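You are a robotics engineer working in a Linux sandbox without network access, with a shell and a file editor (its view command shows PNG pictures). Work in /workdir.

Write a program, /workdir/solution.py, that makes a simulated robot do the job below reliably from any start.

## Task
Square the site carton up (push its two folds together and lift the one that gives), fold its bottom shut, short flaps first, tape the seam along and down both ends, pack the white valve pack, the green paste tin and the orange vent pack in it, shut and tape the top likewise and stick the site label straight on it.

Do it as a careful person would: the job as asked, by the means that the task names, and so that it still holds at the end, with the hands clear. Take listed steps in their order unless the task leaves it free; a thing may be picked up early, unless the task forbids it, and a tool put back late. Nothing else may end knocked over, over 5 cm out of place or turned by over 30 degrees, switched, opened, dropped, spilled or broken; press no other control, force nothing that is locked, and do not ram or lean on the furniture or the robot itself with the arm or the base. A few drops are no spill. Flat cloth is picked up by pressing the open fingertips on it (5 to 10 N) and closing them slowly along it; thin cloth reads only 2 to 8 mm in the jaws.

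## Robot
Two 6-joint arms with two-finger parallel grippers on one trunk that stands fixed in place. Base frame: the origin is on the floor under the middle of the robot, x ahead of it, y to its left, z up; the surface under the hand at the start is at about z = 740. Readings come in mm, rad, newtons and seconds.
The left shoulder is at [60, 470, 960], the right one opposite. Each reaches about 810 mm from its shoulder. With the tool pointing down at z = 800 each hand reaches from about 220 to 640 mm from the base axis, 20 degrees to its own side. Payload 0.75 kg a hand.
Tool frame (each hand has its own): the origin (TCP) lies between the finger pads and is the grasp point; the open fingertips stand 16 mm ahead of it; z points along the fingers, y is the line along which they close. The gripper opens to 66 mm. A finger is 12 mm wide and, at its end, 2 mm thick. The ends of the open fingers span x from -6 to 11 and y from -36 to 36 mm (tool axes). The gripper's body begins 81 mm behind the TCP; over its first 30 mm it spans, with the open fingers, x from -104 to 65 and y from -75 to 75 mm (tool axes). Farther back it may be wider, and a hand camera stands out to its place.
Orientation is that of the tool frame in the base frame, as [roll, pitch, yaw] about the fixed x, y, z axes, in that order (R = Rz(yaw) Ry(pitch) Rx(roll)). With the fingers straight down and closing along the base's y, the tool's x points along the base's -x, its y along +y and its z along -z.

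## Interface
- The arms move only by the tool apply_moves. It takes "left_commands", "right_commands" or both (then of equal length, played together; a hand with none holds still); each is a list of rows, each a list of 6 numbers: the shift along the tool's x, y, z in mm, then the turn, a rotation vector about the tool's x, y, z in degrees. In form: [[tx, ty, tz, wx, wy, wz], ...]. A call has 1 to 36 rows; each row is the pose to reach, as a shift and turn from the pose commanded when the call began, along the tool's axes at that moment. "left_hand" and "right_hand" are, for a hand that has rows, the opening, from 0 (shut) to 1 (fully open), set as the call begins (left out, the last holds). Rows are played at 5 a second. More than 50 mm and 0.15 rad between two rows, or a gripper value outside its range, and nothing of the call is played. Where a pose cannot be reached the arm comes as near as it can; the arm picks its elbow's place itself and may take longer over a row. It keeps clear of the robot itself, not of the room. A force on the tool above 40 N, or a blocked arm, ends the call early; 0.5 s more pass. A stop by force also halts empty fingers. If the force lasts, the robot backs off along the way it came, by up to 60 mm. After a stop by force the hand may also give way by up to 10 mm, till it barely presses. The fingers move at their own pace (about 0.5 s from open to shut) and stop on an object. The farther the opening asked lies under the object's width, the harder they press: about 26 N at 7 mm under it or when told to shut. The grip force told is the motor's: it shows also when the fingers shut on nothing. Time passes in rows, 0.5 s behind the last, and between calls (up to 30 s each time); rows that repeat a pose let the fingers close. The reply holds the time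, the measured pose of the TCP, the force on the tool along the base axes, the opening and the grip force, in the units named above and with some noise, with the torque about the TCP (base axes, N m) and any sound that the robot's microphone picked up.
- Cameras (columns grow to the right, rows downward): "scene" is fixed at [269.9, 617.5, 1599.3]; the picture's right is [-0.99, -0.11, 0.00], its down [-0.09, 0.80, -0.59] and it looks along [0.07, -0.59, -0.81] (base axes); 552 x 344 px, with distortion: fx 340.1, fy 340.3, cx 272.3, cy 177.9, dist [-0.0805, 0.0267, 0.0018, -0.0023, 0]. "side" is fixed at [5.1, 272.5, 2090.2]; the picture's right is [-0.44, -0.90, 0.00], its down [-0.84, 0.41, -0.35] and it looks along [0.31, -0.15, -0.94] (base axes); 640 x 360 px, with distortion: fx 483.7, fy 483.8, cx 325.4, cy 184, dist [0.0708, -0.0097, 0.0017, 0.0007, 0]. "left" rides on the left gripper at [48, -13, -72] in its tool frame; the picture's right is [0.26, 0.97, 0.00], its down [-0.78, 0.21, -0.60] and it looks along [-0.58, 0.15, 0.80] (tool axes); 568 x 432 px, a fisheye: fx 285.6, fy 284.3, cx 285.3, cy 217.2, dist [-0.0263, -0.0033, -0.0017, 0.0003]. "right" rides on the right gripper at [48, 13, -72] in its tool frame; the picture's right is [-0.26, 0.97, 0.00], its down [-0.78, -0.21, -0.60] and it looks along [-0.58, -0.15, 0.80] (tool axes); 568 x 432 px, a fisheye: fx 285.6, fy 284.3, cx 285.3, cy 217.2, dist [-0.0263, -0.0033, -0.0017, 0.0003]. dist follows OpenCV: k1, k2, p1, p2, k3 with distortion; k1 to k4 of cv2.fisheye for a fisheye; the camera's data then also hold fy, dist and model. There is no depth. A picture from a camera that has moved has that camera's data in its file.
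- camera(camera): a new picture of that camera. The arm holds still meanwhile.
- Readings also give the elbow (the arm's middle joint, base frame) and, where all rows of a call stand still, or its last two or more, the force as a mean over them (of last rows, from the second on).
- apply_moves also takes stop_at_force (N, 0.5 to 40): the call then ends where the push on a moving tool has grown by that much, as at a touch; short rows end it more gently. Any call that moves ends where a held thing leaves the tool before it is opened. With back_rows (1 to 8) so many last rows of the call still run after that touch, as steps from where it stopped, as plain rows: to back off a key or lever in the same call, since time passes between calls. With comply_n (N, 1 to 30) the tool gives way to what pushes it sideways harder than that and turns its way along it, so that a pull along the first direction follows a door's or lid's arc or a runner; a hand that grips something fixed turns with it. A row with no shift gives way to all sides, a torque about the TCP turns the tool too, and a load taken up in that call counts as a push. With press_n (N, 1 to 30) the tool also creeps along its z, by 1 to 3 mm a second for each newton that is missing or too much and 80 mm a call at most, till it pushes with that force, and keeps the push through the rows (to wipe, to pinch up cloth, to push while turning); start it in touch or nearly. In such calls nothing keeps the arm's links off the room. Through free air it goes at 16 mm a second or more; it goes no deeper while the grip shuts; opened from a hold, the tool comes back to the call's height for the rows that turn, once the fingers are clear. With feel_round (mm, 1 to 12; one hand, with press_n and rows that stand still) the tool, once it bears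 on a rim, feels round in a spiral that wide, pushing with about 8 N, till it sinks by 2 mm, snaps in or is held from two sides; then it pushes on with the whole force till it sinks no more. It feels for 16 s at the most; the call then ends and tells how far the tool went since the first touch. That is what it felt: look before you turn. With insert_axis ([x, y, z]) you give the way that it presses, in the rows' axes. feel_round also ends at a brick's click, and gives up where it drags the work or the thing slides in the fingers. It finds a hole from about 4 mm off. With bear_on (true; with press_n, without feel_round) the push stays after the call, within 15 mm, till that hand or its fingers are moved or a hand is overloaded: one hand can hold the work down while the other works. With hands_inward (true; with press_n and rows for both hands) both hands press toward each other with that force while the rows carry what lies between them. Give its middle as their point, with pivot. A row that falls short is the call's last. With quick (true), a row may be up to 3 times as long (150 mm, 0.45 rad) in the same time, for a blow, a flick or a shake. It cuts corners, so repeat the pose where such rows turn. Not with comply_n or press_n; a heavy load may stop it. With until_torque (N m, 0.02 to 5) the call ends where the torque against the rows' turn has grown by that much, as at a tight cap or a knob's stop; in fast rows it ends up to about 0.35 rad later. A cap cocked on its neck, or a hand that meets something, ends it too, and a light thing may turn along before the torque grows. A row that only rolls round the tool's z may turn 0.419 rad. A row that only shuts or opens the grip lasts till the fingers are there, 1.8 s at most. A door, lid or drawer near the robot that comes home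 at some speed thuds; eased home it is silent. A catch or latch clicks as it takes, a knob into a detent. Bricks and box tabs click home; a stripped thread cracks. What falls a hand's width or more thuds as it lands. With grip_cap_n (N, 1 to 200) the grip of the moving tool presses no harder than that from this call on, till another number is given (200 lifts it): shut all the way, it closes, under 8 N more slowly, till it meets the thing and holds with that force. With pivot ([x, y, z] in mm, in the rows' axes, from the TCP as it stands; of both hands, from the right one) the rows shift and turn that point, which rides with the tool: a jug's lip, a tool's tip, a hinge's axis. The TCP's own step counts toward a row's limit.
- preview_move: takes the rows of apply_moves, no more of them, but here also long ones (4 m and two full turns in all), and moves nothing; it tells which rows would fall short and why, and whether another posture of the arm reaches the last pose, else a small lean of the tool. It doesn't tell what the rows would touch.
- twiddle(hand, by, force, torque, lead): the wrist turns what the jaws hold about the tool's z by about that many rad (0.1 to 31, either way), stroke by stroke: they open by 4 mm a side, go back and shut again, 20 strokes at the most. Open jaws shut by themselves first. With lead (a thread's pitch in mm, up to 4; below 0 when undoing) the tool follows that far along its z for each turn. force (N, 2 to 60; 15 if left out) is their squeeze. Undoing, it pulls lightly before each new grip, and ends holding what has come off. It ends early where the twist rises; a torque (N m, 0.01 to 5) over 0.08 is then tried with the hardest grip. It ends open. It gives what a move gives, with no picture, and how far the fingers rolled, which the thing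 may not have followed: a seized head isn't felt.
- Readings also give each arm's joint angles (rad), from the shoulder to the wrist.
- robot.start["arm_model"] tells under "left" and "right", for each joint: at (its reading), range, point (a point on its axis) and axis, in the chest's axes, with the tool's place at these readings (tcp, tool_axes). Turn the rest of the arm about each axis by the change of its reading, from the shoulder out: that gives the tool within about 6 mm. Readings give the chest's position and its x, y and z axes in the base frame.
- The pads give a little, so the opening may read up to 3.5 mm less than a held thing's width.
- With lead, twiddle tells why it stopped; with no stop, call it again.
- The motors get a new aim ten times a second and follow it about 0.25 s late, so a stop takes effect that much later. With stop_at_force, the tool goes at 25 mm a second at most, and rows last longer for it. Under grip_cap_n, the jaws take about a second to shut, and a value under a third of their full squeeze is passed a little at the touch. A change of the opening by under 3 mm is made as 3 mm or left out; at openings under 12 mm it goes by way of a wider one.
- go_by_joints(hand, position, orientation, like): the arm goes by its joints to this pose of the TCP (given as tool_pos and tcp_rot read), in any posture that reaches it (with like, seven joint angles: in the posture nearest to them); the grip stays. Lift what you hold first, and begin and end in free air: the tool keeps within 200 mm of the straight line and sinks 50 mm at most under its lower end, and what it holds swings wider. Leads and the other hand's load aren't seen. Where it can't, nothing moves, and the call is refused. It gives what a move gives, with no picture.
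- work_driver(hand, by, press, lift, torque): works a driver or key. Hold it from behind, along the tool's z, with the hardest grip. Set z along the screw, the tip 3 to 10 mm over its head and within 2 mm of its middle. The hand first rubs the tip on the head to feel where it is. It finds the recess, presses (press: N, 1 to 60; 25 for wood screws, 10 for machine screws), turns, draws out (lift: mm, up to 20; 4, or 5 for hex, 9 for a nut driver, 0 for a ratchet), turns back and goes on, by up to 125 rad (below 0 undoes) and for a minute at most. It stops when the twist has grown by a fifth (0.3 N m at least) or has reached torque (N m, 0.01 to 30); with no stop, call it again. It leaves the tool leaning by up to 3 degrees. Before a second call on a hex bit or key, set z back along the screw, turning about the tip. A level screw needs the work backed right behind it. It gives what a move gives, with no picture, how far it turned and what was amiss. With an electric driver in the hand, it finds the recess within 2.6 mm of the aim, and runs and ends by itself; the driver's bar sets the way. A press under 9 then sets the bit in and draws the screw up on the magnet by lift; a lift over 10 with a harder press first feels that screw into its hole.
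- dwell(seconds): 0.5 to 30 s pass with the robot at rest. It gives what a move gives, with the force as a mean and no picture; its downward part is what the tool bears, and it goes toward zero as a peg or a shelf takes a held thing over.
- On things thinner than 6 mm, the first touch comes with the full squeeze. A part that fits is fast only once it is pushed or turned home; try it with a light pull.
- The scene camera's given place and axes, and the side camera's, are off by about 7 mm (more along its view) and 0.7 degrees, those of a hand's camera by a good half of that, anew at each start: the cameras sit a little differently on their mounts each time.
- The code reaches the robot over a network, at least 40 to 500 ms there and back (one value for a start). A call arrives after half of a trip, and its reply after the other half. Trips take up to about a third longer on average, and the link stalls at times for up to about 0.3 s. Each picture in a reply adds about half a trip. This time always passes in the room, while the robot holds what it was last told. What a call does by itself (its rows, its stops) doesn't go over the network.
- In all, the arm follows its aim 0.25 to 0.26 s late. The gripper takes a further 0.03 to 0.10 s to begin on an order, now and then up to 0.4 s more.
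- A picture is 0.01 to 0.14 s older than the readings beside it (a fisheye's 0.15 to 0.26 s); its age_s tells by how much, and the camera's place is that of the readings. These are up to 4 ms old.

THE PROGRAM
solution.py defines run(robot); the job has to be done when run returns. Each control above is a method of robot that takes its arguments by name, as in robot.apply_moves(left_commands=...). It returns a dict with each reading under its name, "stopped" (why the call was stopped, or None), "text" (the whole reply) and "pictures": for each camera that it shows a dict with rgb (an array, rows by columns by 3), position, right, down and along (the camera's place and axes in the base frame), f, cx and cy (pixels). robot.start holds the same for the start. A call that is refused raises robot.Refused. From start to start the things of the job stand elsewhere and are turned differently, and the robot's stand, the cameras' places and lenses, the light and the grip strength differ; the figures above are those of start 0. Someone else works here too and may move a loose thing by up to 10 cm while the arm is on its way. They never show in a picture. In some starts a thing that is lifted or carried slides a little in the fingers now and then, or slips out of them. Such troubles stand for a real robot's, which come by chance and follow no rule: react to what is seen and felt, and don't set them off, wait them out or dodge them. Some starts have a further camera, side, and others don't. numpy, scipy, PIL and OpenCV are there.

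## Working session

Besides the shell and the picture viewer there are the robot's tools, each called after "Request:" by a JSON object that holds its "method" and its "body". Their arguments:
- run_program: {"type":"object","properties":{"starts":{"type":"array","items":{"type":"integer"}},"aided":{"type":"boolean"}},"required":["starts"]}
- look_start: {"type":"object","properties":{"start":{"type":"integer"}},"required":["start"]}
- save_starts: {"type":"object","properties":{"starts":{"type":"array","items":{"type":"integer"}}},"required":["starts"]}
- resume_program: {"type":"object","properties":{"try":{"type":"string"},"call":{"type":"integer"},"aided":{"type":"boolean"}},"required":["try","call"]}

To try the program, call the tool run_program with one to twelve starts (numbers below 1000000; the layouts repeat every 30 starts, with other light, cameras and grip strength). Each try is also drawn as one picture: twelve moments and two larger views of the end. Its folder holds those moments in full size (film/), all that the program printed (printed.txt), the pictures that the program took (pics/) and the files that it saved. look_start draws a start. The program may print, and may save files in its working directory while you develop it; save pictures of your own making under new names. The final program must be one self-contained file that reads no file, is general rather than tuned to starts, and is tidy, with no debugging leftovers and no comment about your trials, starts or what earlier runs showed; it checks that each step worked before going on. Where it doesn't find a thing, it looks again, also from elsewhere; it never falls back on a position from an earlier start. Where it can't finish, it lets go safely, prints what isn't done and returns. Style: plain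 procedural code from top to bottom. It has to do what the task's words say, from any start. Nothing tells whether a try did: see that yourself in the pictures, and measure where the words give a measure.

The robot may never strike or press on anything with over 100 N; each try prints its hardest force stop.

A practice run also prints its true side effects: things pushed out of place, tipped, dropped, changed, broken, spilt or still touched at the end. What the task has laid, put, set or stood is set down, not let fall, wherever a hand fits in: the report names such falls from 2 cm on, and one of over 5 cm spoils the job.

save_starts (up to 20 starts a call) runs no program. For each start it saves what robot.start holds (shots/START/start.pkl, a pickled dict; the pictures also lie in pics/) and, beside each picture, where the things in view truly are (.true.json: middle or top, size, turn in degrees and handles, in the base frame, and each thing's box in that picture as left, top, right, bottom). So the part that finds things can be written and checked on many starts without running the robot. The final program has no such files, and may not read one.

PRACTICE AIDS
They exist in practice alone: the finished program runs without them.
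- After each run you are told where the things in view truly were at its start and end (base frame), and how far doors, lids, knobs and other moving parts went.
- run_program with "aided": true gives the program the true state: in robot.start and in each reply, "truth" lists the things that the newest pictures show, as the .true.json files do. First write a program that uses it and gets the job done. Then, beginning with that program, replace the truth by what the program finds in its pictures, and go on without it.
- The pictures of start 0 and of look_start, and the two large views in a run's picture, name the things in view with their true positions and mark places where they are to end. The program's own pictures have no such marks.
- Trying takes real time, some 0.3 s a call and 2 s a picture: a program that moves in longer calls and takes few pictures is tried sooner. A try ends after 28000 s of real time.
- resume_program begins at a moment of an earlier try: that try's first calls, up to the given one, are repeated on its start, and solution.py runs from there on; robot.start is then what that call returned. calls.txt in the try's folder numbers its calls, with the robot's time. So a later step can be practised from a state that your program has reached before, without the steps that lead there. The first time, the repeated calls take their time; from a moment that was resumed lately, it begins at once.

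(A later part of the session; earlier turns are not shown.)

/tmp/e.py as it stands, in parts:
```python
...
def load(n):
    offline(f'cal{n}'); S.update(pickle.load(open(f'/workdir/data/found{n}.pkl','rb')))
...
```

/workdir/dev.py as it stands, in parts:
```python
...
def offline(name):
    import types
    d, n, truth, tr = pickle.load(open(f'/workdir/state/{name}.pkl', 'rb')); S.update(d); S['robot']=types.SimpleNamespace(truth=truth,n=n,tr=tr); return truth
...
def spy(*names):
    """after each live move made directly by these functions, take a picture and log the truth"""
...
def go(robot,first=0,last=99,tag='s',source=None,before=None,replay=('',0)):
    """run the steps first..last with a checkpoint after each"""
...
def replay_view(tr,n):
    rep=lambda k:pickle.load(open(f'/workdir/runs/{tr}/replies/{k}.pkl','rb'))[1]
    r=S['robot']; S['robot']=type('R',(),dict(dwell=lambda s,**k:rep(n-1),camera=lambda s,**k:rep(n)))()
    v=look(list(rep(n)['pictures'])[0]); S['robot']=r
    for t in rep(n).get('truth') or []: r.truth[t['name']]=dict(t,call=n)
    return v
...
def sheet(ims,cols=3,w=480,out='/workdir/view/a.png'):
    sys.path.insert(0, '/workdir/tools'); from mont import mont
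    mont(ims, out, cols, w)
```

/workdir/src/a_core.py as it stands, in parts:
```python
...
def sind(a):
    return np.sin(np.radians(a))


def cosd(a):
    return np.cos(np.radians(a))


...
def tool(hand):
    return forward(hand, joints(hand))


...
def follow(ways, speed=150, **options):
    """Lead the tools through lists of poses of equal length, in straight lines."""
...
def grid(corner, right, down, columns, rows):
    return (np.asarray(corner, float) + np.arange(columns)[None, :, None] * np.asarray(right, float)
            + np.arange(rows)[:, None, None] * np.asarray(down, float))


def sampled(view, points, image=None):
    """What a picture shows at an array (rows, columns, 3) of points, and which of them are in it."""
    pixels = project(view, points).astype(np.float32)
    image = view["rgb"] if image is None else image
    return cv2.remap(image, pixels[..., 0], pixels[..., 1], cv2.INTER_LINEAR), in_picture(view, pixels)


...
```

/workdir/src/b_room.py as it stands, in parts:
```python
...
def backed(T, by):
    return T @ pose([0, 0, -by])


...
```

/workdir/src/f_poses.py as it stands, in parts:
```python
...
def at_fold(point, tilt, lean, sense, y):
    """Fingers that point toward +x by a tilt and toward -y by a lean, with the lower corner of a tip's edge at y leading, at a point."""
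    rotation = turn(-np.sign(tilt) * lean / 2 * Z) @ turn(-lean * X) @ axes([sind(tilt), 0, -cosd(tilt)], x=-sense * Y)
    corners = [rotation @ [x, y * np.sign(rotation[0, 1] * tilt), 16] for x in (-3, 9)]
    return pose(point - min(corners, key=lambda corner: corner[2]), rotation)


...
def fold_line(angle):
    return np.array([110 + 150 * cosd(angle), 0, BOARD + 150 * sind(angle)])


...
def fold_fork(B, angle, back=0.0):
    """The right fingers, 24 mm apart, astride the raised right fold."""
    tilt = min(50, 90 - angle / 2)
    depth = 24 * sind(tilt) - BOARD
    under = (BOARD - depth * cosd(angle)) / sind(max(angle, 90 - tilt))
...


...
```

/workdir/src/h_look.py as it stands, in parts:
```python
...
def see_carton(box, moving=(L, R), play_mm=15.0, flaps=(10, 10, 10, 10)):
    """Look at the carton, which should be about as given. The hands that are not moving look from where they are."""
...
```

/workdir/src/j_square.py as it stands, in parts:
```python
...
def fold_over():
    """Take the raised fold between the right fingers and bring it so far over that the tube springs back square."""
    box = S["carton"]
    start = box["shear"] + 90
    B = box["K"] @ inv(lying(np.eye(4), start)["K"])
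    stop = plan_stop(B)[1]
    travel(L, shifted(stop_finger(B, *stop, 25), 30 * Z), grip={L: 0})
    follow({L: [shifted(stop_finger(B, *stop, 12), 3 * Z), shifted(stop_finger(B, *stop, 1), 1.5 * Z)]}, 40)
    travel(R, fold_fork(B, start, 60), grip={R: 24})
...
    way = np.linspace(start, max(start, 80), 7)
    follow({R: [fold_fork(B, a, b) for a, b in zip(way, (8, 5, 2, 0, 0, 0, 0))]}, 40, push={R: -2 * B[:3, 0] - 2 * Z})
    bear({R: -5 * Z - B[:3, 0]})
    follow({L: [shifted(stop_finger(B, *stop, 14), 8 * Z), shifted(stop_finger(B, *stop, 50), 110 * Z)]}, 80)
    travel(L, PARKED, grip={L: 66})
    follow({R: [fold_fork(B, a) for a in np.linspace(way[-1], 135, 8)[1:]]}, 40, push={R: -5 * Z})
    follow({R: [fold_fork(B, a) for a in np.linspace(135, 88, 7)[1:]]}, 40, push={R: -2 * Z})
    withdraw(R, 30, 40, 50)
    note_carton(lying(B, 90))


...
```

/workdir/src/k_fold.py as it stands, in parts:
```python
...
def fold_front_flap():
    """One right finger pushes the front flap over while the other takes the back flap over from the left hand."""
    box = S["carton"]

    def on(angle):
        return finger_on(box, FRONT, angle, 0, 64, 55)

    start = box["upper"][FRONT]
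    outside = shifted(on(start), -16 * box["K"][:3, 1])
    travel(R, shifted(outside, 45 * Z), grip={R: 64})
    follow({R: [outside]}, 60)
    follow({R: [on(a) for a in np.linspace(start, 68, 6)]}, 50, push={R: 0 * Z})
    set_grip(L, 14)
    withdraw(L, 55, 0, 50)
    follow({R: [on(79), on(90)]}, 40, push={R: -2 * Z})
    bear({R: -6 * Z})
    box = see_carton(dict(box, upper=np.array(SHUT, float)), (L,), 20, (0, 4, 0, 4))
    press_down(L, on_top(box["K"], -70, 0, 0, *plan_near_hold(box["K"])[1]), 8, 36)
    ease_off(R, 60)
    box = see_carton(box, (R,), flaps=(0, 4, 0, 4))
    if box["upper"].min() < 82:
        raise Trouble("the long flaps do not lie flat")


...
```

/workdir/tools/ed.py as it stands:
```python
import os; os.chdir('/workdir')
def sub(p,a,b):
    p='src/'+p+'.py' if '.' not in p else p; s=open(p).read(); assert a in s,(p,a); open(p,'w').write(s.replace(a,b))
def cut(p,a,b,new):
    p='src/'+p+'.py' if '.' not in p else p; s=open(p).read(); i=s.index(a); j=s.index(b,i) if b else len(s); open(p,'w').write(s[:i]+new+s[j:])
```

Request:
{"method": "resume_program", "body": {"try": "058_start4", "call": 108, "aided": true}}

```text
start 4: the program ran to its end; ended at 569 s after 211 calls; force stops 0; side effects: site carton back bottom is still touched; site carton front bottom is still touched; picture: runs/059_start4/film.png
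truly, at the start (base frame, mm): site carton middle [415.0, -75.0, 742.0], turned -90.0 degrees; white valve pack middle [558.0, 272.0, 759.0], turned -89.0 degrees; site carton inside top [370.0, -75.0, 818.0], turned -90.0 degrees; green paste tin middle [315.0, 92.0, 758.0], turned 2.0 degrees; orange vent pack middle [402.0, 265.0, 756.0], turned -163.0 degrees; site label middle [530.0, 150.0, 815.0], turned -90.0 degrees; label feeder middle [556.0, 150.0, 777.0], turned -90.0 degrees; site carton left bottom flap middle [330.0, -40.0, 748.0], turned to 0.0 degrees (shut 90.0, open 0.0); site carton front bottom flap middle [326.0, -75.0, 742.0], turned to 0.0 degrees (shut 90.0, open 0.0); site carton back bottom flap middle [326.0, -225.0, 751.0], turned to 0.0 degrees (shut 90.0, open 0.0); site carton left wall middle [415.0, -40.0, 748.0], turned to 2.0 degrees (shut 90.0, open 0.0); site carton right bottom flap middle [330.0, -260.0, 744.0], turned to -0.0 degrees (shut 90.0, open 0.0); site carton back wall middle [415.0, -225.0, 751.0], turned to 178.0 degrees (shut 90.0, open 0.0); site carton right wall middle [415.0, -260.0, 744.0], turned to 2.0 degrees (shut 90.0, open 0.0); site carton left top flap middle [500.0, -40.0, 748.0], turned to 0.0 degrees (shut 90.0, open 0.0); site carton front top flap middle [504.0, -75.0, 742.0], turned to 0.0 degrees (shut 90.0, open 0.0)
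truly, at the end (base frame, mm): site carton middle [370.0, -208.0, 866.0], turned -33.0 degrees; white valve pack middle [558.0, 272.0, 759.0], turned -89.0 degrees; site carton inside top [412.0, -143.0, 911.0], turned -33.0 degrees; green paste tin middle [318.0, 222.0, 758.0], turned 27.0 degrees; orange vent pack middle [402.0, 265.0, 756.0], turned -163.0 degrees; site label middle [530.0, 150.0, 815.0], turned -90.0 degrees; site carton left bottom flap middle [350.0, -103.0, 913.0], turned to 89.7 degrees (shut 90.0, open 0.0); site carton left wall middle [318.0, -83.0, 866.0], turned to 89.8 degrees (shut 90.0, open 0.0); site carton back bottom flap middle [433.0, -111.0, 917.0], turned to 90.0 degrees (shut 90.0, open 0.0); site carton front bottom flap middle [391.0, -176.0, 917.0], turned to 90.0 degrees (shut 90.0, open 0.0); site carton back wall middle [454.0, -79.0, 866.0], turned to 90.2 degrees (shut 90.0, open 0.0); site carton left top flap middle [318.0, -83.0, 782.0], turned to 0.3 degrees (shut 90.0, open 0.0); site carton right bottom flap middle [474.0, -183.0, 913.0], turned to 89.7 degrees (shut 90.0, open 0.0); site carton front top flap middle [371.0, -206.0, 778.0], turned to 3.0 degrees (shut 90.0, open 0.0); site carton back top flap middle [454.0, -79.0, 778.0], turned to 0.4 degrees (shut 90.0, open 0.0); site carton right wall middle [506.0, -204.0, 866.0], turned to 89.8 degrees (shut 90.0, open 0.0)
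truly, parts that move: site carton left bottom flap turns from 90 (shut) to 0 (open) degrees: 0 at the start, -0.4 to 139.2 on the way, 89.7 at the end; site carton front bottom flap turns from 90 (shut) to 0 (open) degrees: 0 at the start, -2.4 to 90 on the way, 90 at the end; site carton back bottom flap turns from 90 (shut) to 0 (open) degrees: 0 at the start, -0.5 to 90 on the way, 90 at the end; site carton left wall turns from 90 (shut) to 0 (open) degrees: 2 at the start, 2 to 135 on the way, 89.8 at the end; site carton right bottom flap turns from 90 (shut) to 0 (open) degrees: -0 at the start, -0 to 137 on the way, 89.7 at the end; site carton back wall turns from 90 (shut) to 0 (open) degrees: 178 at the start, 45 to 178 on the way, 90.2 at the end; site carton right wall turns from 90 (shut) to 0 (open) degrees: 2 at the start, 2 to 135 on the way, 89.8 at the end; site carton left top flap turns from 90 (shut) to 0 (open) degrees: 0 at the start, 0 to 0.3 on the way, 0.3 at the end
```

```bash
cd /workdir && cut -c1-190 runs/059_start4/log.txt | sed -n '12,200p' | grep -v "lag\[0. 0. 0.\].*C\["
```

```text
 130    open_fold:81 R lag[4.6 1.2 1.1] F[ 6. -7. -6.] w25.5 C[437.0, -126.0, 749.0] y-92.0 t4 wall 2.0
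 132    open_fold:82 L lag[-2.  -1.9  0.6] F[-6. 27.  6.] w0.0 R lag[4.1 3.2 3.9] F[  6. -20.  -1.] w27.8 C[436.0, -128.0, 742.0] y-92.0 t0 wall 12.1
 134    open_fold:83 R lag[3.4 1.8 3.5] F[-1. -9. -2.] w25.2 C[435.0, -129.0, 742.0] y-92.0 t0 wall 36.3
 134 spans 345.1 348.4
 136    open_fold:92 R lag[2.4 2.3 2.8] F[ 3. -2. -4.] w24.4 C[434.0, -131.0, 743.0] y-93.0 t1 wall 82.8
 138    open_fold:93 R lag[ 2.5 -1.1 -0.1] F[ 2. -1.  3.] w24.4 C[435.0, -129.0, 742.0] y-93.0 t0 wall 27.9
 146 square_up share 0.97 K [ 428. -199.  778.] -94 err [ 0.4 -0.2  0.1] [-0.  -0.   0.3] upper [4. 1. 2. 2.] true [-0.  0.  0.  0.] shear -63/-62
 154    fold_over:110 R lag[ 5.6  2.1 12.5] F[-3. -6.  7.] w23.3 C[443.0, -119.0, 742.0] y-93.0 t0 wall 77.2
 156    fold_over:111 R lag[ 5.5  2.3 12.5] F[-3. -5. 10.] w23.3 C[443.0, -119.0, 742.0] y-93.0 t0 wall 77.3
 161    fold_over:114 R lag[0.5 3.3 7.2] F[-8. -8. 11.] w24.1 C[436.0, -136.0, 742.0] y-93.0 t0 wall 135.0
 163    fold_over:115 R lag[-5.5 16.2 11.6] F[ 2.  3. 10.] w22.6 C[429.0, -144.0, 742.0] y-93.0 t0 wall 100.1
 170 square_up share 0.43 K [ 425. -158.  818.] -94 err [ 0.  -0.4  0.1] [0.  0.  0.1] upper [-2.  1.  1. -2.] true [-0. -0.  0.  1.] shear -9/-8
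 179    fold_over:110 R lag[-0.7  3.3  0.4] F[1. 0. 3.] w24.1 C[429.0, -144.0, 742.0] y-93.0 t0 wall 83.5
 181    fold_over:111 R lag[-0.8  2.5  0.3] F[-1.  1.  5.] w24.4 C[429.0, -144.0, 742.0] y-93.0 t0 wall 83.3
 186    fold_over:114 R lag[-1.6 -0.6 -0.5] F[-5. -3.  3.] w24.1 C[429.0, -144.0, 742.0] y-93.0 t0 wall 134.9
 188    fold_over:115 R lag[-0.3 -0.5  1.1] F[3. 1. 0.] w24.1 C[428.0, -146.0, 742.0] y-93.0 t0 wall 88.7
 195 square_up share 0.95 K [ 425. -153.  818.] -94 err [-0.1  0.3  0.3] [ 0.1 -0.   0.2] upper [-0.  1.  0. -2.] true [-0.  0.  0.  1.] shear -4/-4
 195 CHECKPOINT s4_3 059_start4 195
 195 == 3 stand it up t=364
 205 CHECKPOINT s4_4 059_start4 205
 205 == 4 fold its bottom shut t=395
 211 place_carton share 0.95 K [ 395. -153.  867.] -36 err [ 0.6 -1.4 -0.3] [0.  0.1 0.3] upper [ 0.  4.  0. -0.] true [ 0.  1. -0.  1.] shear -5/-6
 214    fold_short:22 R lag[0. 0. 0.] F[0. 1. 4.] w40.0 K[ 1. -1. -0.][0. 0. 0.] up[ 0.  1. -0.  1.] sh-6
 216    fold_short:23 R lag[0. 0. 0.] F[3. 5. 3.] w40.0 K[ 1. -1. -0.][0. 0. 0.] up[ 0.  1. -0.  1.] sh-6
 218    fold_short:23 R lag[0. 0. 0.] F[4. 7. 2.] w40.0 K[ 1. -1. -0.][0. 0. 0.] up[ 0.  1. -0.  1.] sh-6
 221    fold_short:25 R lag[0. 0. 0.] F[-3. -2.  4.] w2.6 K[ 1. -2. -0.][0. 0. 1.] up[ 0.  1. 50. -2.] sh-5
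 223    fold_short:27 R lag[0. 0. 0.] F[-1. -1.  1.] w11.5 K[ 3. -3. -0.][0. 0. 1.] up[ 0.  1. 45. -2.] sh-5
 225    fold_short:27 R lag[0. 0. 0.] F[4. 3. 4.] w19.2 K[ 7. -6. -0.][0. 0. 1.] up[ 0.  1. 53. -2.] sh-4
 227    fold_short:27 R lag[0. 0. 0.] F[5. 6. 8.] w28.9 K[ 7. -7. -0.][0. 0. 1.] up[ 0.  1. 64. -2.] sh-4
 229    fold_short:27 R lag[0. 0. 0.] F[1. 3. 9.] w33.7 K[  5. -12.  -0.][ 0. -0.  1.] up[ 0.  1. 98. -2.] sh-3
 231    fold_short:31 R lag[0. 0. 0.] F[2. 1. 6.] w33.3 K[-2. -6.  7.][-2. -3.  1.] up[  0.   1. 139.  -2.] sh-3
 233    fold_short:32 R lag[0. 0. 0.] F[ 0.  1. -5.] w33.7 K[-8.  6. -0.][ 0. -0.  4.] up[-0.  1. 82. -2.] sh-3
 240 fold_short share 0.91 K [ 387. -147.  866.] -34 err [ 0.1 -0.8  0.3] [0.  0.1 0.4] upper [ 1.  3. 74. -2.] true [-0.  1. 74. -2.] shear -2/-3
 243    fold_short:22 R lag[0. 0. 0.] F[2. 1. 4.] w39.6 K[ 0. -1.  0.][-0. -0.  0.] up[-0.  1. 74. -2.] sh-3
 246    fold_short:25 R lag[0. 0. 0.] F[ 0. -0.  4.] w2.6 K[-3.  1.  0.][-0. -0.  0.] up[51.  1. 74. -2.] sh-2
 248    fold_short:27 R lag[0. 0. 0.] F[-1. -2.  1.] w11.5 K[-4.  2.  0.][-0. -0.  0.] up[45.  1. 74. -2.] sh-3
 250    fold_short:27 R lag[0. 0. 0.] F[-1. -4.  0.] w20.0 K[-5.  3.  0.][-0. -0.  0.] up[54.  0. 74. -2.] sh-3
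 252    fold_short:27 R lag[0. 0. 0.] F[-5. -7.  4.] w28.5 K[-7.  4.  0.][-0. -0.  0.] up[74. -0. 74. -2.] sh-3
 254    fold_short:27 R lag[0. 0. 0.] F[-5. -5.  2.] w34.8 K[-9.  4.  0.][-0. -0.  0.] up[92. -0. 74. -2.] sh-2
 256    fold_short:31 R lag[0. 0. 0.] F[-6. -4.  4.] w34.0 K[ 5. -3.  0.][-0. -0. -3.] up[132.  -0.  73.  -2.] sh-3
 258    fold_short:32 R lag[0. 0. 0.] F[ 0.  0. -4.] w34.4 K[ 16. -10.   0.][-0. -0. -4.] up[81. -0. 73. -1.] sh-3
 265 fold_short share 0.87 K [ 403. -156.  865.] -38 err [-0.2 -0.6  1.1] [-0.   0.   0.5] upper [97.  1. 72. -2.] true [72. -0. 73. -1.] shear -3/-3
 269    fold_back_flap:42 L lag[0. 0. 0.] F[-4.  7.  1.] w35.9 K[-0. -1.  1.][0. 0. 1.] up[72. -0. 73. -1.] sh-3
 271    fold_back_flap:43 L lag[0. 0. 0.] F[-3.  8.  1.] w35.9 K[-0. -1.  1.][0. 0. 1.] up[72. -0. 73. -1.] sh-3
 274    fold_back_flap:45 L lag[0. 0. 0.] F[ 1. -6.  2.] w2.6 K[ 1. -0.  1.][0. 0. 0.] up[72. -0. 73. -1.] sh-3
 277    fold_back_flap:47 R lag[0. 0. 0.] F[-6. -6. -4.] w65.9 K[ 1. -0.  1.][0. 0. 0.] up[72. -0. 73. -1.] sh-3
 279    fold_back_flap:48 R lag[0. 0. 0.] F[1. 1. 3.] w59.9 K[2. 0. 1.][0. 0. 1.] up[94. -0. 98. -1.] sh-2
 281    fold_back_flap:49 L lag[0. 0. 0.] F[-1.  8.  5.] w3.0 K[ 2. -1.  2.][ 1. -0.  1.] up[ 96.  32. 100.  -1.] sh-2
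 284    fold_back_flap:51 R lag[0. 0. 0.] F[-0. -0. -4.] w43.7 K[ 2. -1.  2.][ 0. -0.  1.] up[88. 33. 82. -1.] sh-2
 286    fold_back_flap:52 L lag[0. 0. 0.] F[-2.  6.  5.] w2.6 K[ 1. -0.  1.][-0. -0.  1.] up[89. 62. 87. -1.] sh-2
 291 fold_back_flap share 0.87 K [ 403. -156.  865.] -38 err [ 0.2 -0.3  1.6] [-0.1 -0.1  0.5] upper [85. 62. 86. -1.] true [89. 63. 87. -1.] shear -2/-2
 294    fold_front_flap:68 R lag[0. 0. 0.] F[1. 1. 3.] w65.9 K[ 0. -0.  1.][-0. -0.  1.] up[89. 63. 87. -1.] sh-2
 296    fold_front_flap:69 R lag[ 4.7 -4.4 10.2] F[-5. -7.  7.] w65.9 K[12.  8.  1.][0. 0. 2.] up[89. 64. 88. 50.] sh-2
 300    fold_front_flap:72 R lag[ 4.6  0.8 14.4] F[ 3.  2. 17.] w64.8 K[ 7. 12.  1.][0. 0. 5.] up[89. 71. 89. 74.] sh-0
 302    fold_front_flap:73 R lag[ 4.4  1.  10.7] F[ 5.  3. 17.] w64.8 K[ 7. 11.  1.][0. 0. 5.] up[89. 75. 89. 78.] sh-0
 307 fold_front_flap share 0.92 K [ 409. -145.  865.] -33 err [ 0.9 -0.5  0.9] [-0.  -0.1 -0.2] upper [90. 78. 90. 81.] true [89. 76. 89. 80.] shear 0/-0
 318 fold_front_flap share 0.91 K [ 407. -146.  866.] -33 err [ 1.6 -0.1  0.5] [-0.   0.1 -0.2] upper [90. 80. 90. 87.] true [90. 90. 90. 90.] shear 1/-0
 318 FAILED Trouble('the long flaps do not lie flat') fold_front_flap:79 < shut_end:105 < <lambda>:18 < <lambda>:137 < go:137
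```

```bash
cd /workdir && python - <<'E'
import sys,re; sys.path.insert(0,'/workdir/tools')
from ed import *
sub('src/f_poses.py','''    return backed(B @ at_fold(fold_line(angle) + [under, 0, -depth], -tilt, 0, 1, -12), back)''',
'''    return B @ at_fold(fold_line(angle) + [under + back * cosd(angle / 2), 0, back * sind(angle / 2) - depth], -tilt, 0, 1, -12)''')
sub('src/j_square.py','fold_fork(B, start, 60)','fold_fork(B, start, 45)')
sub('src/j_square.py','''    follow({R: [fold_fork(B, start, 12)]}, 40)
''','''    follow({R: [fold_fork(B, start, 8)]}, 40)
''')
sub('src/j_square.py','(8, 5, 2, 0, 0, 0, 0)','(4, 3, 2, 1, 0, 0, 0)')
sub('src/k_fold.py','''    box = see_carton(box, (R,), flaps=(0, 4, 0, 4))
    if box["upper"].min() < 82:
''','''    box = see_carton(dict(box, upper=np.array(SHUT, float)), (R,), flaps=(0, 2, 0, 2))
    if at(inv(box["K"]) @ tool(L), TIP)[2] > HEIGHT / 2 + 9:
''')
E
cat > solution.py <<'E'
import sys; sys.path.insert(0,'/workdir')
from dev import *
def run(robot): go(robot,4,6,replay=('059_start4',318),before=lambda:spy('fold_short','fold_back_flap','fold_front_flap','roll','turn_over'))
E
```

```text
(no output)
```

Request:
{"method": "resume_program", "body": {"try": "059_start4", "call": 318, "aided": true}}

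```text
start 4: the program ran to its end; ended at 808 s after 112 calls; force stops 0; side effects: none; picture: runs/060_start4/film.png
truly, at the start (base frame, mm): site carton middle [415.0, -75.0, 742.0], turned -90.0 degrees; white valve pack middle [558.0, 272.0, 759.0], turned -89.0 degrees; site carton inside top [370.0, -75.0, 818.0], turned -90.0 degrees; green paste tin middle [315.0, 92.0, 758.0], turned 2.0 degrees; orange vent pack middle [402.0, 265.0, 756.0], turned -163.0 degrees; site label middle [530.0, 150.0, 815.0], turned -90.0 degrees; label feeder middle [556.0, 150.0, 777.0], turned -90.0 degrees; site carton left bottom flap middle [330.0, -40.0, 748.0], turned to 0.0 degrees (shut 90.0, open 0.0); site carton front bottom flap middle [326.0, -75.0, 742.0], turned to 0.0 degrees (shut 90.0, open 0.0); site carton back bottom flap middle [326.0, -225.0, 751.0], turned to 0.0 degrees (shut 90.0, open 0.0); site carton left wall middle [415.0, -40.0, 748.0], turned to 2.0 degrees (shut 90.0, open 0.0); site carton right bottom flap middle [330.0, -260.0, 744.0], turned to -0.0 degrees (shut 90.0, open 0.0); site carton back wall middle [415.0, -225.0, 751.0], turned to 178.0 degrees (shut 90.0, open 0.0); site carton right wall middle [415.0, -260.0, 744.0], turned to 2.0 degrees (shut 90.0, open 0.0); site carton left top flap middle [500.0, -40.0, 748.0], turned to 0.0 degrees (shut 90.0, open 0.0); site carton front top flap middle [504.0, -75.0, 742.0], turned to 0.0 degrees (shut 90.0, open 0.0)
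truly, at the end (base frame, mm): site carton middle [472.0, -155.0, 792.0], turned -112.0 degrees; white valve pack middle [558.0, 272.0, 759.0], turned -89.0 degrees; site carton inside top [401.0, -126.0, 748.0], turned -112.0 degrees; green paste tin middle [318.0, 222.0, 758.0], turned 27.0 degrees; orange vent pack middle [402.0, 265.0, 756.0], turned -163.0 degrees; site label middle [530.0, 150.0, 815.0], turned -90.0 degrees; site carton right top flap middle [358.0, -230.0, 877.0], turned to 0.0 degrees (shut 90.0, open 0.0); site carton back top flap middle [329.0, -97.0, 881.0], turned to 0.5 degrees (shut 90.0, open 0.0); site carton left top flap middle [443.0, -23.0, 877.0], turned to 0.3 degrees (shut 90.0, open 0.0); site carton front top flap middle [471.0, -154.0, 881.0], turned to 1.3 degrees (shut 90.0, open 0.0); site carton right wall middle [358.0, -229.0, 792.0], turned to 89.6 degrees (shut 90.0, open 0.0); site carton back wall middle [329.0, -97.0, 792.0], turned to 90.4 degrees (shut 90.0, open 0.0); site carton left wall middle [443.0, -23.0, 792.0], turned to 89.6 degrees (shut 90.0, open 0.0); site carton right bottom flap middle [372.0, -194.0, 746.0], turned to 89.9 degrees (shut 90.0, open 0.0); site carton left bottom flap middle [428.0, -58.0, 746.0], turned to 89.9 degrees (shut 90.0, open 0.0); site carton back bottom flap middle [364.0, -112.0, 742.0], turned to 90.2 degrees (shut 90.0, open 0.0)
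truly, parts that move: site carton left bottom flap turns from 90 (shut) to 0 (open) degrees: 0 at the start, -0.4 to 139.2 on the way, 89.9 at the end; site carton front bottom flap turns from 90 (shut) to 0 (open) degrees: 0 at the start, -2.4 to 90.3 on the way, 90.2 at the end; site carton back bottom flap turns from 90 (shut) to 0 (open) degrees: 0 at the start, -0.5 to 90.3 on the way, 90.2 at the end; site carton left wall turns from 90 (shut) to 0 (open) degrees: 2 at the start, 2 to 135 on the way, 89.6 at the end; site carton right bottom flap turns from 90 (shut) to 0 (open) degrees: -0 at the start, -0 to 137 on the way, 89.9 at the end; site carton back wall turns from 90 (shut) to 0 (open) degrees: 178 at the start, 45 to 178 on the way, 90.4 at the end; site carton right wall turns from 90 (shut) to 0 (open) degrees: 2 at the start, 2 to 135 on the way, 89.6 at the end; site carton left top flap turns from 90 (shut) to 0 (open) degrees: 0 at the start, 0 to 0.3 on the way, 0.3 at the end
```

```bash
cd /workdir && cut -c1-230 runs/060_start4/log.txt | sed -n '/CHECKPOINT s4_5/,$p'
```

```text
 318 CHECKPOINT s4_5 060_start4 318
 318 == 5 tape the bottom t=568
 321 take_gun tape gun True [ 441. -595.] 5 err [ 0.5 -1.4] -0.3
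 324 take_gun tape gun True [ 442. -595.] 5 err [-0.2 -0.8] -0.2
 334 held gun True off grip [-2.3 -0.1  0.2 -0.  -5.8  0. ] roller err [0.6 4.6 4.5]
 337    roll:121 R lag[ 2.7 -1.  -5.3] F[15.  4. -1.] w21.8 K[0. 1. 0.][0. 0. 0.] up[90. 90. 90. 90.] sh-0 roller[141.9  -0.4 -12.8] pitch 92 yaw 0 rips 0
 339    roll:121 R lag[ 3.2 -0.2 -5.2] F[13.  4. -2.] w21.8 K[0. 1. 0.][0. 0. 0.] up[90. 90. 90. 90.] sh-0 roller[124.9   1.5 -12.3] pitch 93 yaw 0 rips 0
 341    roll:121 R lag[-0.1  2.9  1.6] F[ 4. -3. -3.] w22.9 K[0. 1. 0.][0. 0. 0.] up[90. 90. 90. 90.] sh-0 roller[125.2   4.1  -7.8] pitch 91 yaw 1 rips 0
 343    roll:121 R lag[-0.3  2.4  0.4] F[-6. -6. -7.] w22.9 K[0. 1. 0.][0. 0. 0.] up[90. 90. 90. 90.] sh-0 roller[123.2   3.7  54.6] pitch 92 yaw 1 rips 2
 345    roll:121 R lag[-3.4  9.6 -8.9] F[15.  4.  2.] w22.9 K[0. 1. 0.][0. 0. 0.] up[90. 90. 90. 90.] sh-0 roller[122.4   5.6  54.2] pitch 85 yaw -0 rips 0
 347    roll:121 R lag[  4.4  -3.8 -12.8] F[14.  5.  1.] w21.8 K[0. 1. 0.][0. 0. 0.] up[90. 90. 90. 90.] sh-0 roller[124.5  -5.2  53.9] pitch 83 yaw -1 rips 0
 350    roll:121 R lag[ 2.6 -2.7 -3.5] F[4. 5. 3.] w21.8 K[0. 1. 0.][0. 0. 0.] up[90. 90. 90. 90.] sh-0 roller[18.3 -3.1 64.1] pitch 61 yaw -0 rips 4
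 359    roll:121 R lag[ 2.8 -1.7 -4.1] F[ 0. -7. -1.] w21.8 K[0. 1. 0.][0. 0. 0.] up[90. 90. 90. 90.] sh-0 roller[-61.4  -3.1  64.6] pitch 49 yaw -0 rips 4
 361    roll:121 R lag[ 3.9 -2.6 -3.5] F[ 1. -9. -0.] w22.2 K[0. 1. 0.][0. 0. 0.] up[90. 90. 90. 90.] sh-0 roller[-102.6    0.1   63.4] pitch 31 yaw 1 rips 6
 363    roll:121 R lag[ -1.6  -3.4 -13. ] F[  3. -10.  -5.] w21.8 K[1. 1. 0.][0. 0. 0.] up[90. 90. 90. 90.] sh-0 roller[-146.5  -10.5   32.4] pitch 38 yaw -1 rips 6
 365    roll:121 R lag[ 9.8 -5.7 -1.4] F[-2.  3. -0.] w22.9 K[1. 1. 0.][0. 0. 0.] up[90. 90. 90. 90.] sh-0 roller[-125.8   -1.3   35.4] pitch 34 yaw -0 rips 1
 367    roll:121 R lag[10.7 -5.6 -2.2] F[-4.  3. -2.] w22.9 K[1. 1. 0.][0. 0. 0.] up[90. 90. 90. 90.] sh-0 roller[-127.4   -0.6  -23.9] pitch 33 yaw -0 rips 1
 369    roll:121 R lag[ 2.9 -3.6 -6.4] F[-2. 11. -7.] w22.9 K[1. 1. 0.][0. 0. 0.] up[90. 90. 90. 90.] sh-0 roller[-136.2   -1.2  -29.9] pitch 34 yaw 1 rips 0
 371    roll:121 R lag[ 2.5 -3.2 -1.7] F[  3. -10.  -4.] w22.9 K[1. 1. 0.][0. 0. 0.] up[90. 90. 90. 90.] sh-0 roller[-167.9   -1.8  -22.8] pitch 34 yaw 1 rips 0
 375 rips 2 10 2
 376   [ ['heard: snap'] lay_gun/travel ]
 380 held gun True off grip [-6.4 -0.2  1.   0.2 -5.   0.4] roller err [-2.5 -1.8 -2.2]
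 385 CHECKPOINT s4_6 060_start4 385
 385 == 6 turn it over t=726
 391 place_carton share 0.90 K [ 409. -146.  866.] -34 err [ 0.7 -0.4  0.7] [0.  0.1 0.1] upper [82. 86. 82. 82.] true [90. 90. 90. 90.] shear 0/-0
 397    turn_over:16 L lag[-1.1 -0.3 -0.4] F[-4.  5.  4.] w44.0 R lag[-0.3 -1.  -0.2] F[ 2. -0.  2.] w43.7 K[ 1. -0.  1.][ 0. -0.  0.] up[90. nan 90. 90.] sh-0
 399    turn_over:17 L lag[-2.9 -2.7 -0.1] F[-6.  8.  3.] w44.4 R lag[-3.4  6.1 -0.7] F[ 6. -6.  2.] w44.0 K[-2.  2.  1.][-0.  0.  1.] up[90. 90. 90. nan] sh-0
 401    turn_over:19 L lag[-6.1 -2.6 -4. ] F[-0.  4. -6.] w44.8 R lag[-3.5  7.3 -1.6] F[ 1. -4. -5.] w44.0 K[-4.  2. 39.][-1. -0.  1.] up[90. 90. 90. nan] sh-0
 403    turn_over:19 L lag[-8.  -4.6 -4.6] F[-2.  4. -4.] w44.8 R lag[-3.2  6.4 -1. ] F[10. -4. -4.] w44.0 K[-6. 25. 61.][10. -9. -8.] up[0. 1. 0. 1.] sh-0
 405    turn_over:19 L lag[-7.5 -4.1 -2.1] F[0. 3. 3.] w44.4 R lag[-5.3  6.6 -1.3] F[-0. -4.  2.] w44.0 K[18. 14. 70.][ 3. -8. -4.] up[0. 1. 0. 1.] sh-0
 407    turn_over:19 L lag[-8.1 -4.5 -2.7] F[-6.  9.  2.] w44.4 R lag[-3.4  7.  -1.5] F[-6. -4.  3.] w44.4 K[-25.  10.  36.][ -7. -17.  -0.] up[ 0.  1. 90. 90.] sh-0
 409    turn_over:19 L lag[-6.3 -3.9 -4.2] F[-1.  4. -6.] w44.4 R lag[-2.6  7.  -0.1] F[ 1. -4. -4.] w44.0 K[ 6. 18. 28.][-2.  5.  1.] up[1. 0. 1. 0.] sh-0
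 411    turn_over:19 L lag[-3.4 -2.5 -3.6] F[ 7. -2. -4.] w44.4 R lag[-3.2  6.8 -0.2] F[10. -4.  0.] w44.4 K[-24.  23.  37.][ 6. 10. 11.] up[1. 0. 1. 0.] sh-0
 413    turn_over:19 L lag[-2.7 -2.9 -0.4] F[-6. 12.  1.] w44.0 R lag[-3.8  6.1  0.7] F[ 2. -5.  2.] w44.4 K[-15.  19. -30.][ 1.  0. 11.] up[1. 0. 1. 0.] sh-0
 415    turn_over:19 L lag[-2.7 -2.4  2.4] F[-6. 12.  6.] w44.8 R lag[-4.4  6.8  2.2] F[-3. -7.  5.] w44.8 K[-20.  21. -14.][ -7. -13.  11.] up[nan nan nan nan] sh-0
 417    turn_over:20 L lag[-2.3 -3.   2.1] F[-4. 10.  7.] w44.8 R lag[-4.4  6.5  0.5] F[-6. -6.  7.] w44.8 K[ -4.  14. -14.][ 7. 13. 11.] up[nan nan nan nan] sh-0
 419    turn_over:21 L lag[-1.8 -2.4  0.4] F[-3.  3.  3.] w44.0 R lag[-1.1  1.4 -0.5] F[-3.  1.  2.] w43.7 K[-19.  20. -14.][ -7. -13.  11.] up[nan nan nan nan] sh-0
 421    turn_over:22 L lag[0. 0. 0.] F[ 5. -6. -6.] w44.0 R lag[0. 0. 0.] F[-1.  1. -5.] w43.7 K[-19.  20. -14.][ -7. -13.  11.] up[nan nan nan nan] sh-0
 430 turn_over share 0.94 K [ 397. -128.  792.] -113 err [ 1.  -1.   0.4] [-0. -0.  0.] upper [-2.  1.  1. -0.] true [0. 1. 0. 0.] shear -0/-0
 430 CHECKPOINT s4_7 060_start4 430
 430 END t=808
```

```bash
cd /workdir && cat > /tmp/q.py <<'E'
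import sys; sys.path.insert(0,'/workdir')
from dev import *
offline('s4_6')
ims=[]
for n in range(386,392):
    k,r=pickle.load(open(f'runs/060_start4/replies/{n}.pkl','rb'))
    if k=='camera':
        for p in r['pictures'].values(): ims.append(cv2.rotate(p['rgb'][:,:,::-1].copy(),cv2.ROTATE_180))
k,r=pickle.load(open(f'runs/060_start4/replies/397.pkl','rb')); ims.append(r['pictures']['scene']['rgb'][60:260,130:400,::-1].copy())
sheet(ims,3,560)
E
python /tmp/q.py; grep -E "^3(3[5-9]|[4-7][0-9]) apply" runs/060_start4/trace.txt | cut -c1-170
```

```text
335 apply_ tape_seam:135  L4 [349. -92. 931.] F[-1.  7. 13.] w35.9 
336 apply_ roll:121  R6 [ 567. -236. 1050.] F[15.  4. -1.] w21.8 
338 apply_ roll:121  R8 [ 555. -227. 1051.] F[13.  4. -2.] w21.8 
340 apply_ roll:121  R14 [ 552. -224. 1057.] F[ 4. -3. -3.] w22.9 
342 apply_ roll:121  R15 [ 552. -224. 1118.] F[-6. -6. -7.] w22.9 heard: rip, rip
344 apply_ roll:121  R26 [ 533. -207. 1123.] F[15.  4.  2.] w22.9 
346 apply_ roll:121  R15 [ 525. -210. 1125.] F[14.  5.  1.] w21.8 
348 apply_ roll:121  R20 [ 444. -156. 1135.] F[7. 5. 5.] w21.8 heard: rip, rip
349 apply_ roll:121  R19 [ 367. -106. 1126.] F[4. 5. 3.] w21.8 heard: rip, rip
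351 apply_ tape_seam:142  L4 [349. -92. 931.] F[ 1. -2.  5.] w35.9 
352 apply_ tape_seam:143  L5 [333. -83. 943.] F[  5. -13.  -1.] w35.9 
353 apply_ travel:152  L6 [415.  13. 969.] F[  6. -10.  -2.] w20.0 
354 apply_ travel:152  L29 [ 359.  205. 1525.] F[-2.  0. -7.] w20.0 
355 apply_ travel:152  L20 [447. -81. 961.] F[-3.  2.  2.] w20.0 
356 apply_ press_down:84  L6 [447. -81. 937.] F[ 0. -1.  2.] w20.0 
357 apply_ press_down:85  L4 [447. -82. 936.] F[-5.  6. 14.] w20.0 
358 apply_ roll:121  R26 [ 266.  -40. 1106.] F[ 0. -7. -1.] w21.8 heard: rip, rip, rip, rip
360 apply_ roll:121  R22 [ 190.    8. 1064.] F[ 1. -9. -0.] w22.2 heard: rip, rip
362 apply_ roll:121  R8 [ 164.   20. 1049.] F[  3. -10.  -5.] w21.8 
364 apply_ roll:121  R15 [ 175.   18. 1043.] F[-2.  3. -0.] w22.9 heard: rip
366 apply_ roll:121  R15 [172.  21. 979.] F[-4.  3. -2.] w22.9 heard: rip
368 apply_ roll:121  R4 [164.  23. 975.] F[-2. 11. -7.] w22.9 
370 apply_ roll:121  R9 [138.  39. 984.] F[  3. -10.  -4.] w22.9 
372 apply_ ease_off:89  L4 [447. -82. 936.] F[-5.  4.  4.] w20.0 
373 apply_ withdraw:165  L5 [447. -80. 970.] F[ 1. -1. -4.] w20.0 
374 apply_ withdraw:165  R7 [ 140.   37. 1038.] F[ 0.  2. -9.] w22.9 
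375 apply_ travel:152  L20 [ 347.  533. 1100.] F[8. 3. 3.] w65.9 
376 apply_ travel:152  R11 [ 180.   -2. 1199.] F[-1.  2. -7.] w22.9 heard: snap
377 apply_ travel:152  R32 [ 434. -394. 1328.] F[ 7. -0.  2.] w21.8 
378 apply_ travel:152  R27 [ 380. -605.  826.] F[ 2. -1. -1.] w21.8 
```

View /workdir/view/a.png

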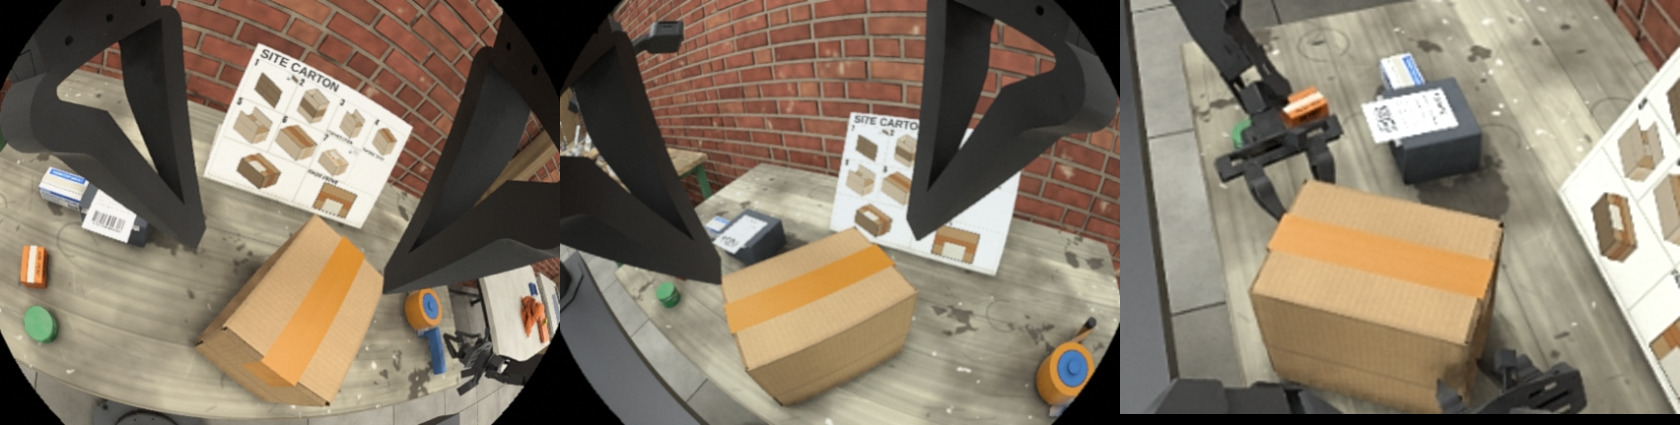

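```bash
cd /workdir && cat > /tmp/q.py <<'E'
import sys; sys.path.insert(0,'/workdir')
from dev import *
ims=[]
def faces(ck,tr,calls):
    offline(ck); K=S['carton']['K']
    for n in calls:
        k,r=pickle.load(open(f'runs/{tr}/replies/{n}.pkl','rb'))
        if k!='camera' or 'scene' in r['pictures']: continue
        v=replay_view(tr,n); e=at(inv(K),v['place'][:3,3]); print(n,v['name'],e)
        for s in (1,-1):
            if e[0]*s>125:
                im,_=sampled(v,at(K,grid([s*113.5,-90,65],Y/2,-Z/2,360,260))); ims.append(im[:,:,::-1].copy())
    return K
K=faces('s4_6','060_start4',range(386,392)); faces('s4_7','060_start4',range(422,431))
sheet(ims,3,360)
E
python /tmp/q.py
```

```text
388 left [-202.5  105.9  326.2]
391 right [ -54.7 -223.7  326.6]
426 left [-139.6 -177.2  329.2]
430 right [212.6 -84.5 329.3]
```

View /workdir/view/a.png

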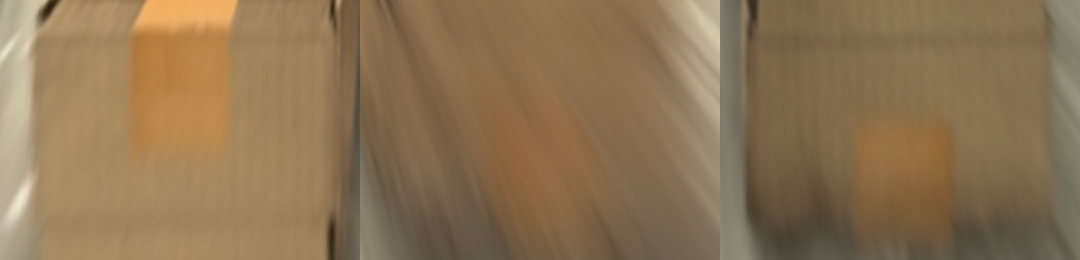

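```bash
cd /workdir
cat > solution.py <<'E'
import sys; sys.path.insert(0,'/workdir')
from dev import *
def run(robot): go(robot,7,14,before=lambda:spy('pack','fold_short','fold_back_flap','fold_front_flap','roll','stick_label'))
E
```

```text
(no output)
```

Request:
{"method": "resume_program", "body": {"try": "060_start4", "call": 430, "aided": true}}

```text
start 4: the program ran to its end; ended at 1737 s after 523 calls; force stops 0; side effects: green paste tin was let fall 2 cm into its place; picture: runs/061_start4/film.png
truly, at the start (base frame, mm): site carton middle [415.0, -75.0, 742.0], turned -90.0 degrees; white valve pack middle [558.0, 272.0, 759.0], turned -89.0 degrees; site carton inside top [370.0, -75.0, 818.0], turned -90.0 degrees; green paste tin middle [315.0, 92.0, 758.0], turned 2.0 degrees; orange vent pack middle [402.0, 265.0, 756.0], turned -163.0 degrees; site label middle [530.0, 150.0, 815.0], turned -90.0 degrees; label feeder middle [556.0, 150.0, 777.0], turned -90.0 degrees; site carton left bottom flap middle [330.0, -40.0, 748.0], turned to 0.0 degrees (shut 90.0, open 0.0); site carton front bottom flap middle [326.0, -75.0, 742.0], turned to 0.0 degrees (shut 90.0, open 0.0); site carton back bottom flap middle [326.0, -225.0, 751.0], turned to 0.0 degrees (shut 90.0, open 0.0); site carton left wall middle [415.0, -40.0, 748.0], turned to 2.0 degrees (shut 90.0, open 0.0); site carton right bottom flap middle [330.0, -260.0, 744.0], turned to -0.0 degrees (shut 90.0, open 0.0); site carton back wall middle [415.0, -225.0, 751.0], turned to 178.0 degrees (shut 90.0, open 0.0); site carton right wall middle [415.0, -260.0, 744.0], turned to 2.0 degrees (shut 90.0, open 0.0); site carton left top flap middle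 [500.0, -40.0, 748.0], turned to 0.0 degrees (shut 90.0, open 0.0); site carton front top flap middle [504.0, -75.0, 742.0], turned to 0.0 degrees (shut 90.0, open 0.0)
truly, at the end (base frame, mm): site carton middle [490.0, -95.0, 792.0], turned -43.0 degrees; white valve pack middle [410.0, -106.0, 766.0], turned -133.0 degrees; green paste tin middle [518.0, -178.0, 765.0], turned -6.0 degrees; orange vent pack middle [466.0, -137.0, 759.0], turned -134.0 degrees; site label middle [460.0, -124.0, 845.0], turned -132.0 degrees; blue tape gun middle [440.0, -480.0, 769.0], turned 10.0 degrees; site carton back top flap middle [412.0, -180.0, 843.0], turned to 90.1 degrees (shut 90.0, open 0.0); site carton right top flap middle [492.0, -202.0, 839.0], turned to 89.9 degrees (shut 90.0, open 0.0); site carton back wall middle [386.0, -208.0, 792.0], turned to 90.4 degrees (shut 90.0, open 0.0)
truly, parts that move: site carton left bottom flap turns from 90 (shut) to 0 (open) degrees: 0 at the start, 0 to 90 on the way, 89.7 at the end; site carton front bottom flap turns from 90 (shut) to 0 (open) degrees: 0 at the start, 0 to 90.3 on the way, 90 at the end; site carton back bottom flap turns from 90 (shut) to 0 (open) degrees: 0 at the start, 0 to 90.3 on the way, 90 at the end; site carton left wall turns from 90 (shut) to 0 (open) degrees: 2 at the start, 2 to 89.8 on the way, 89.6 at the end; site carton right bottom flap turns from 90 (shut) to 0 (open) degrees: -0 at the start, -0 to 90 on the way, 89.7 at the end; site carton back wall turns from 90 (shut) to 0 (open) degrees: 178 at the start, 90.2 to 178 on the way, 90.4 at the end; site carton right wall turns from 90 (shut) to 0 (open) degrees: 2 at the start, 2 to 89.8 on the way, 89.6 at the end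; site carton left top flap turns from 90 (shut) to 0 (open) degrees: 0 at the start, 0 to 126.7 on the way, 89.9 at the end
```

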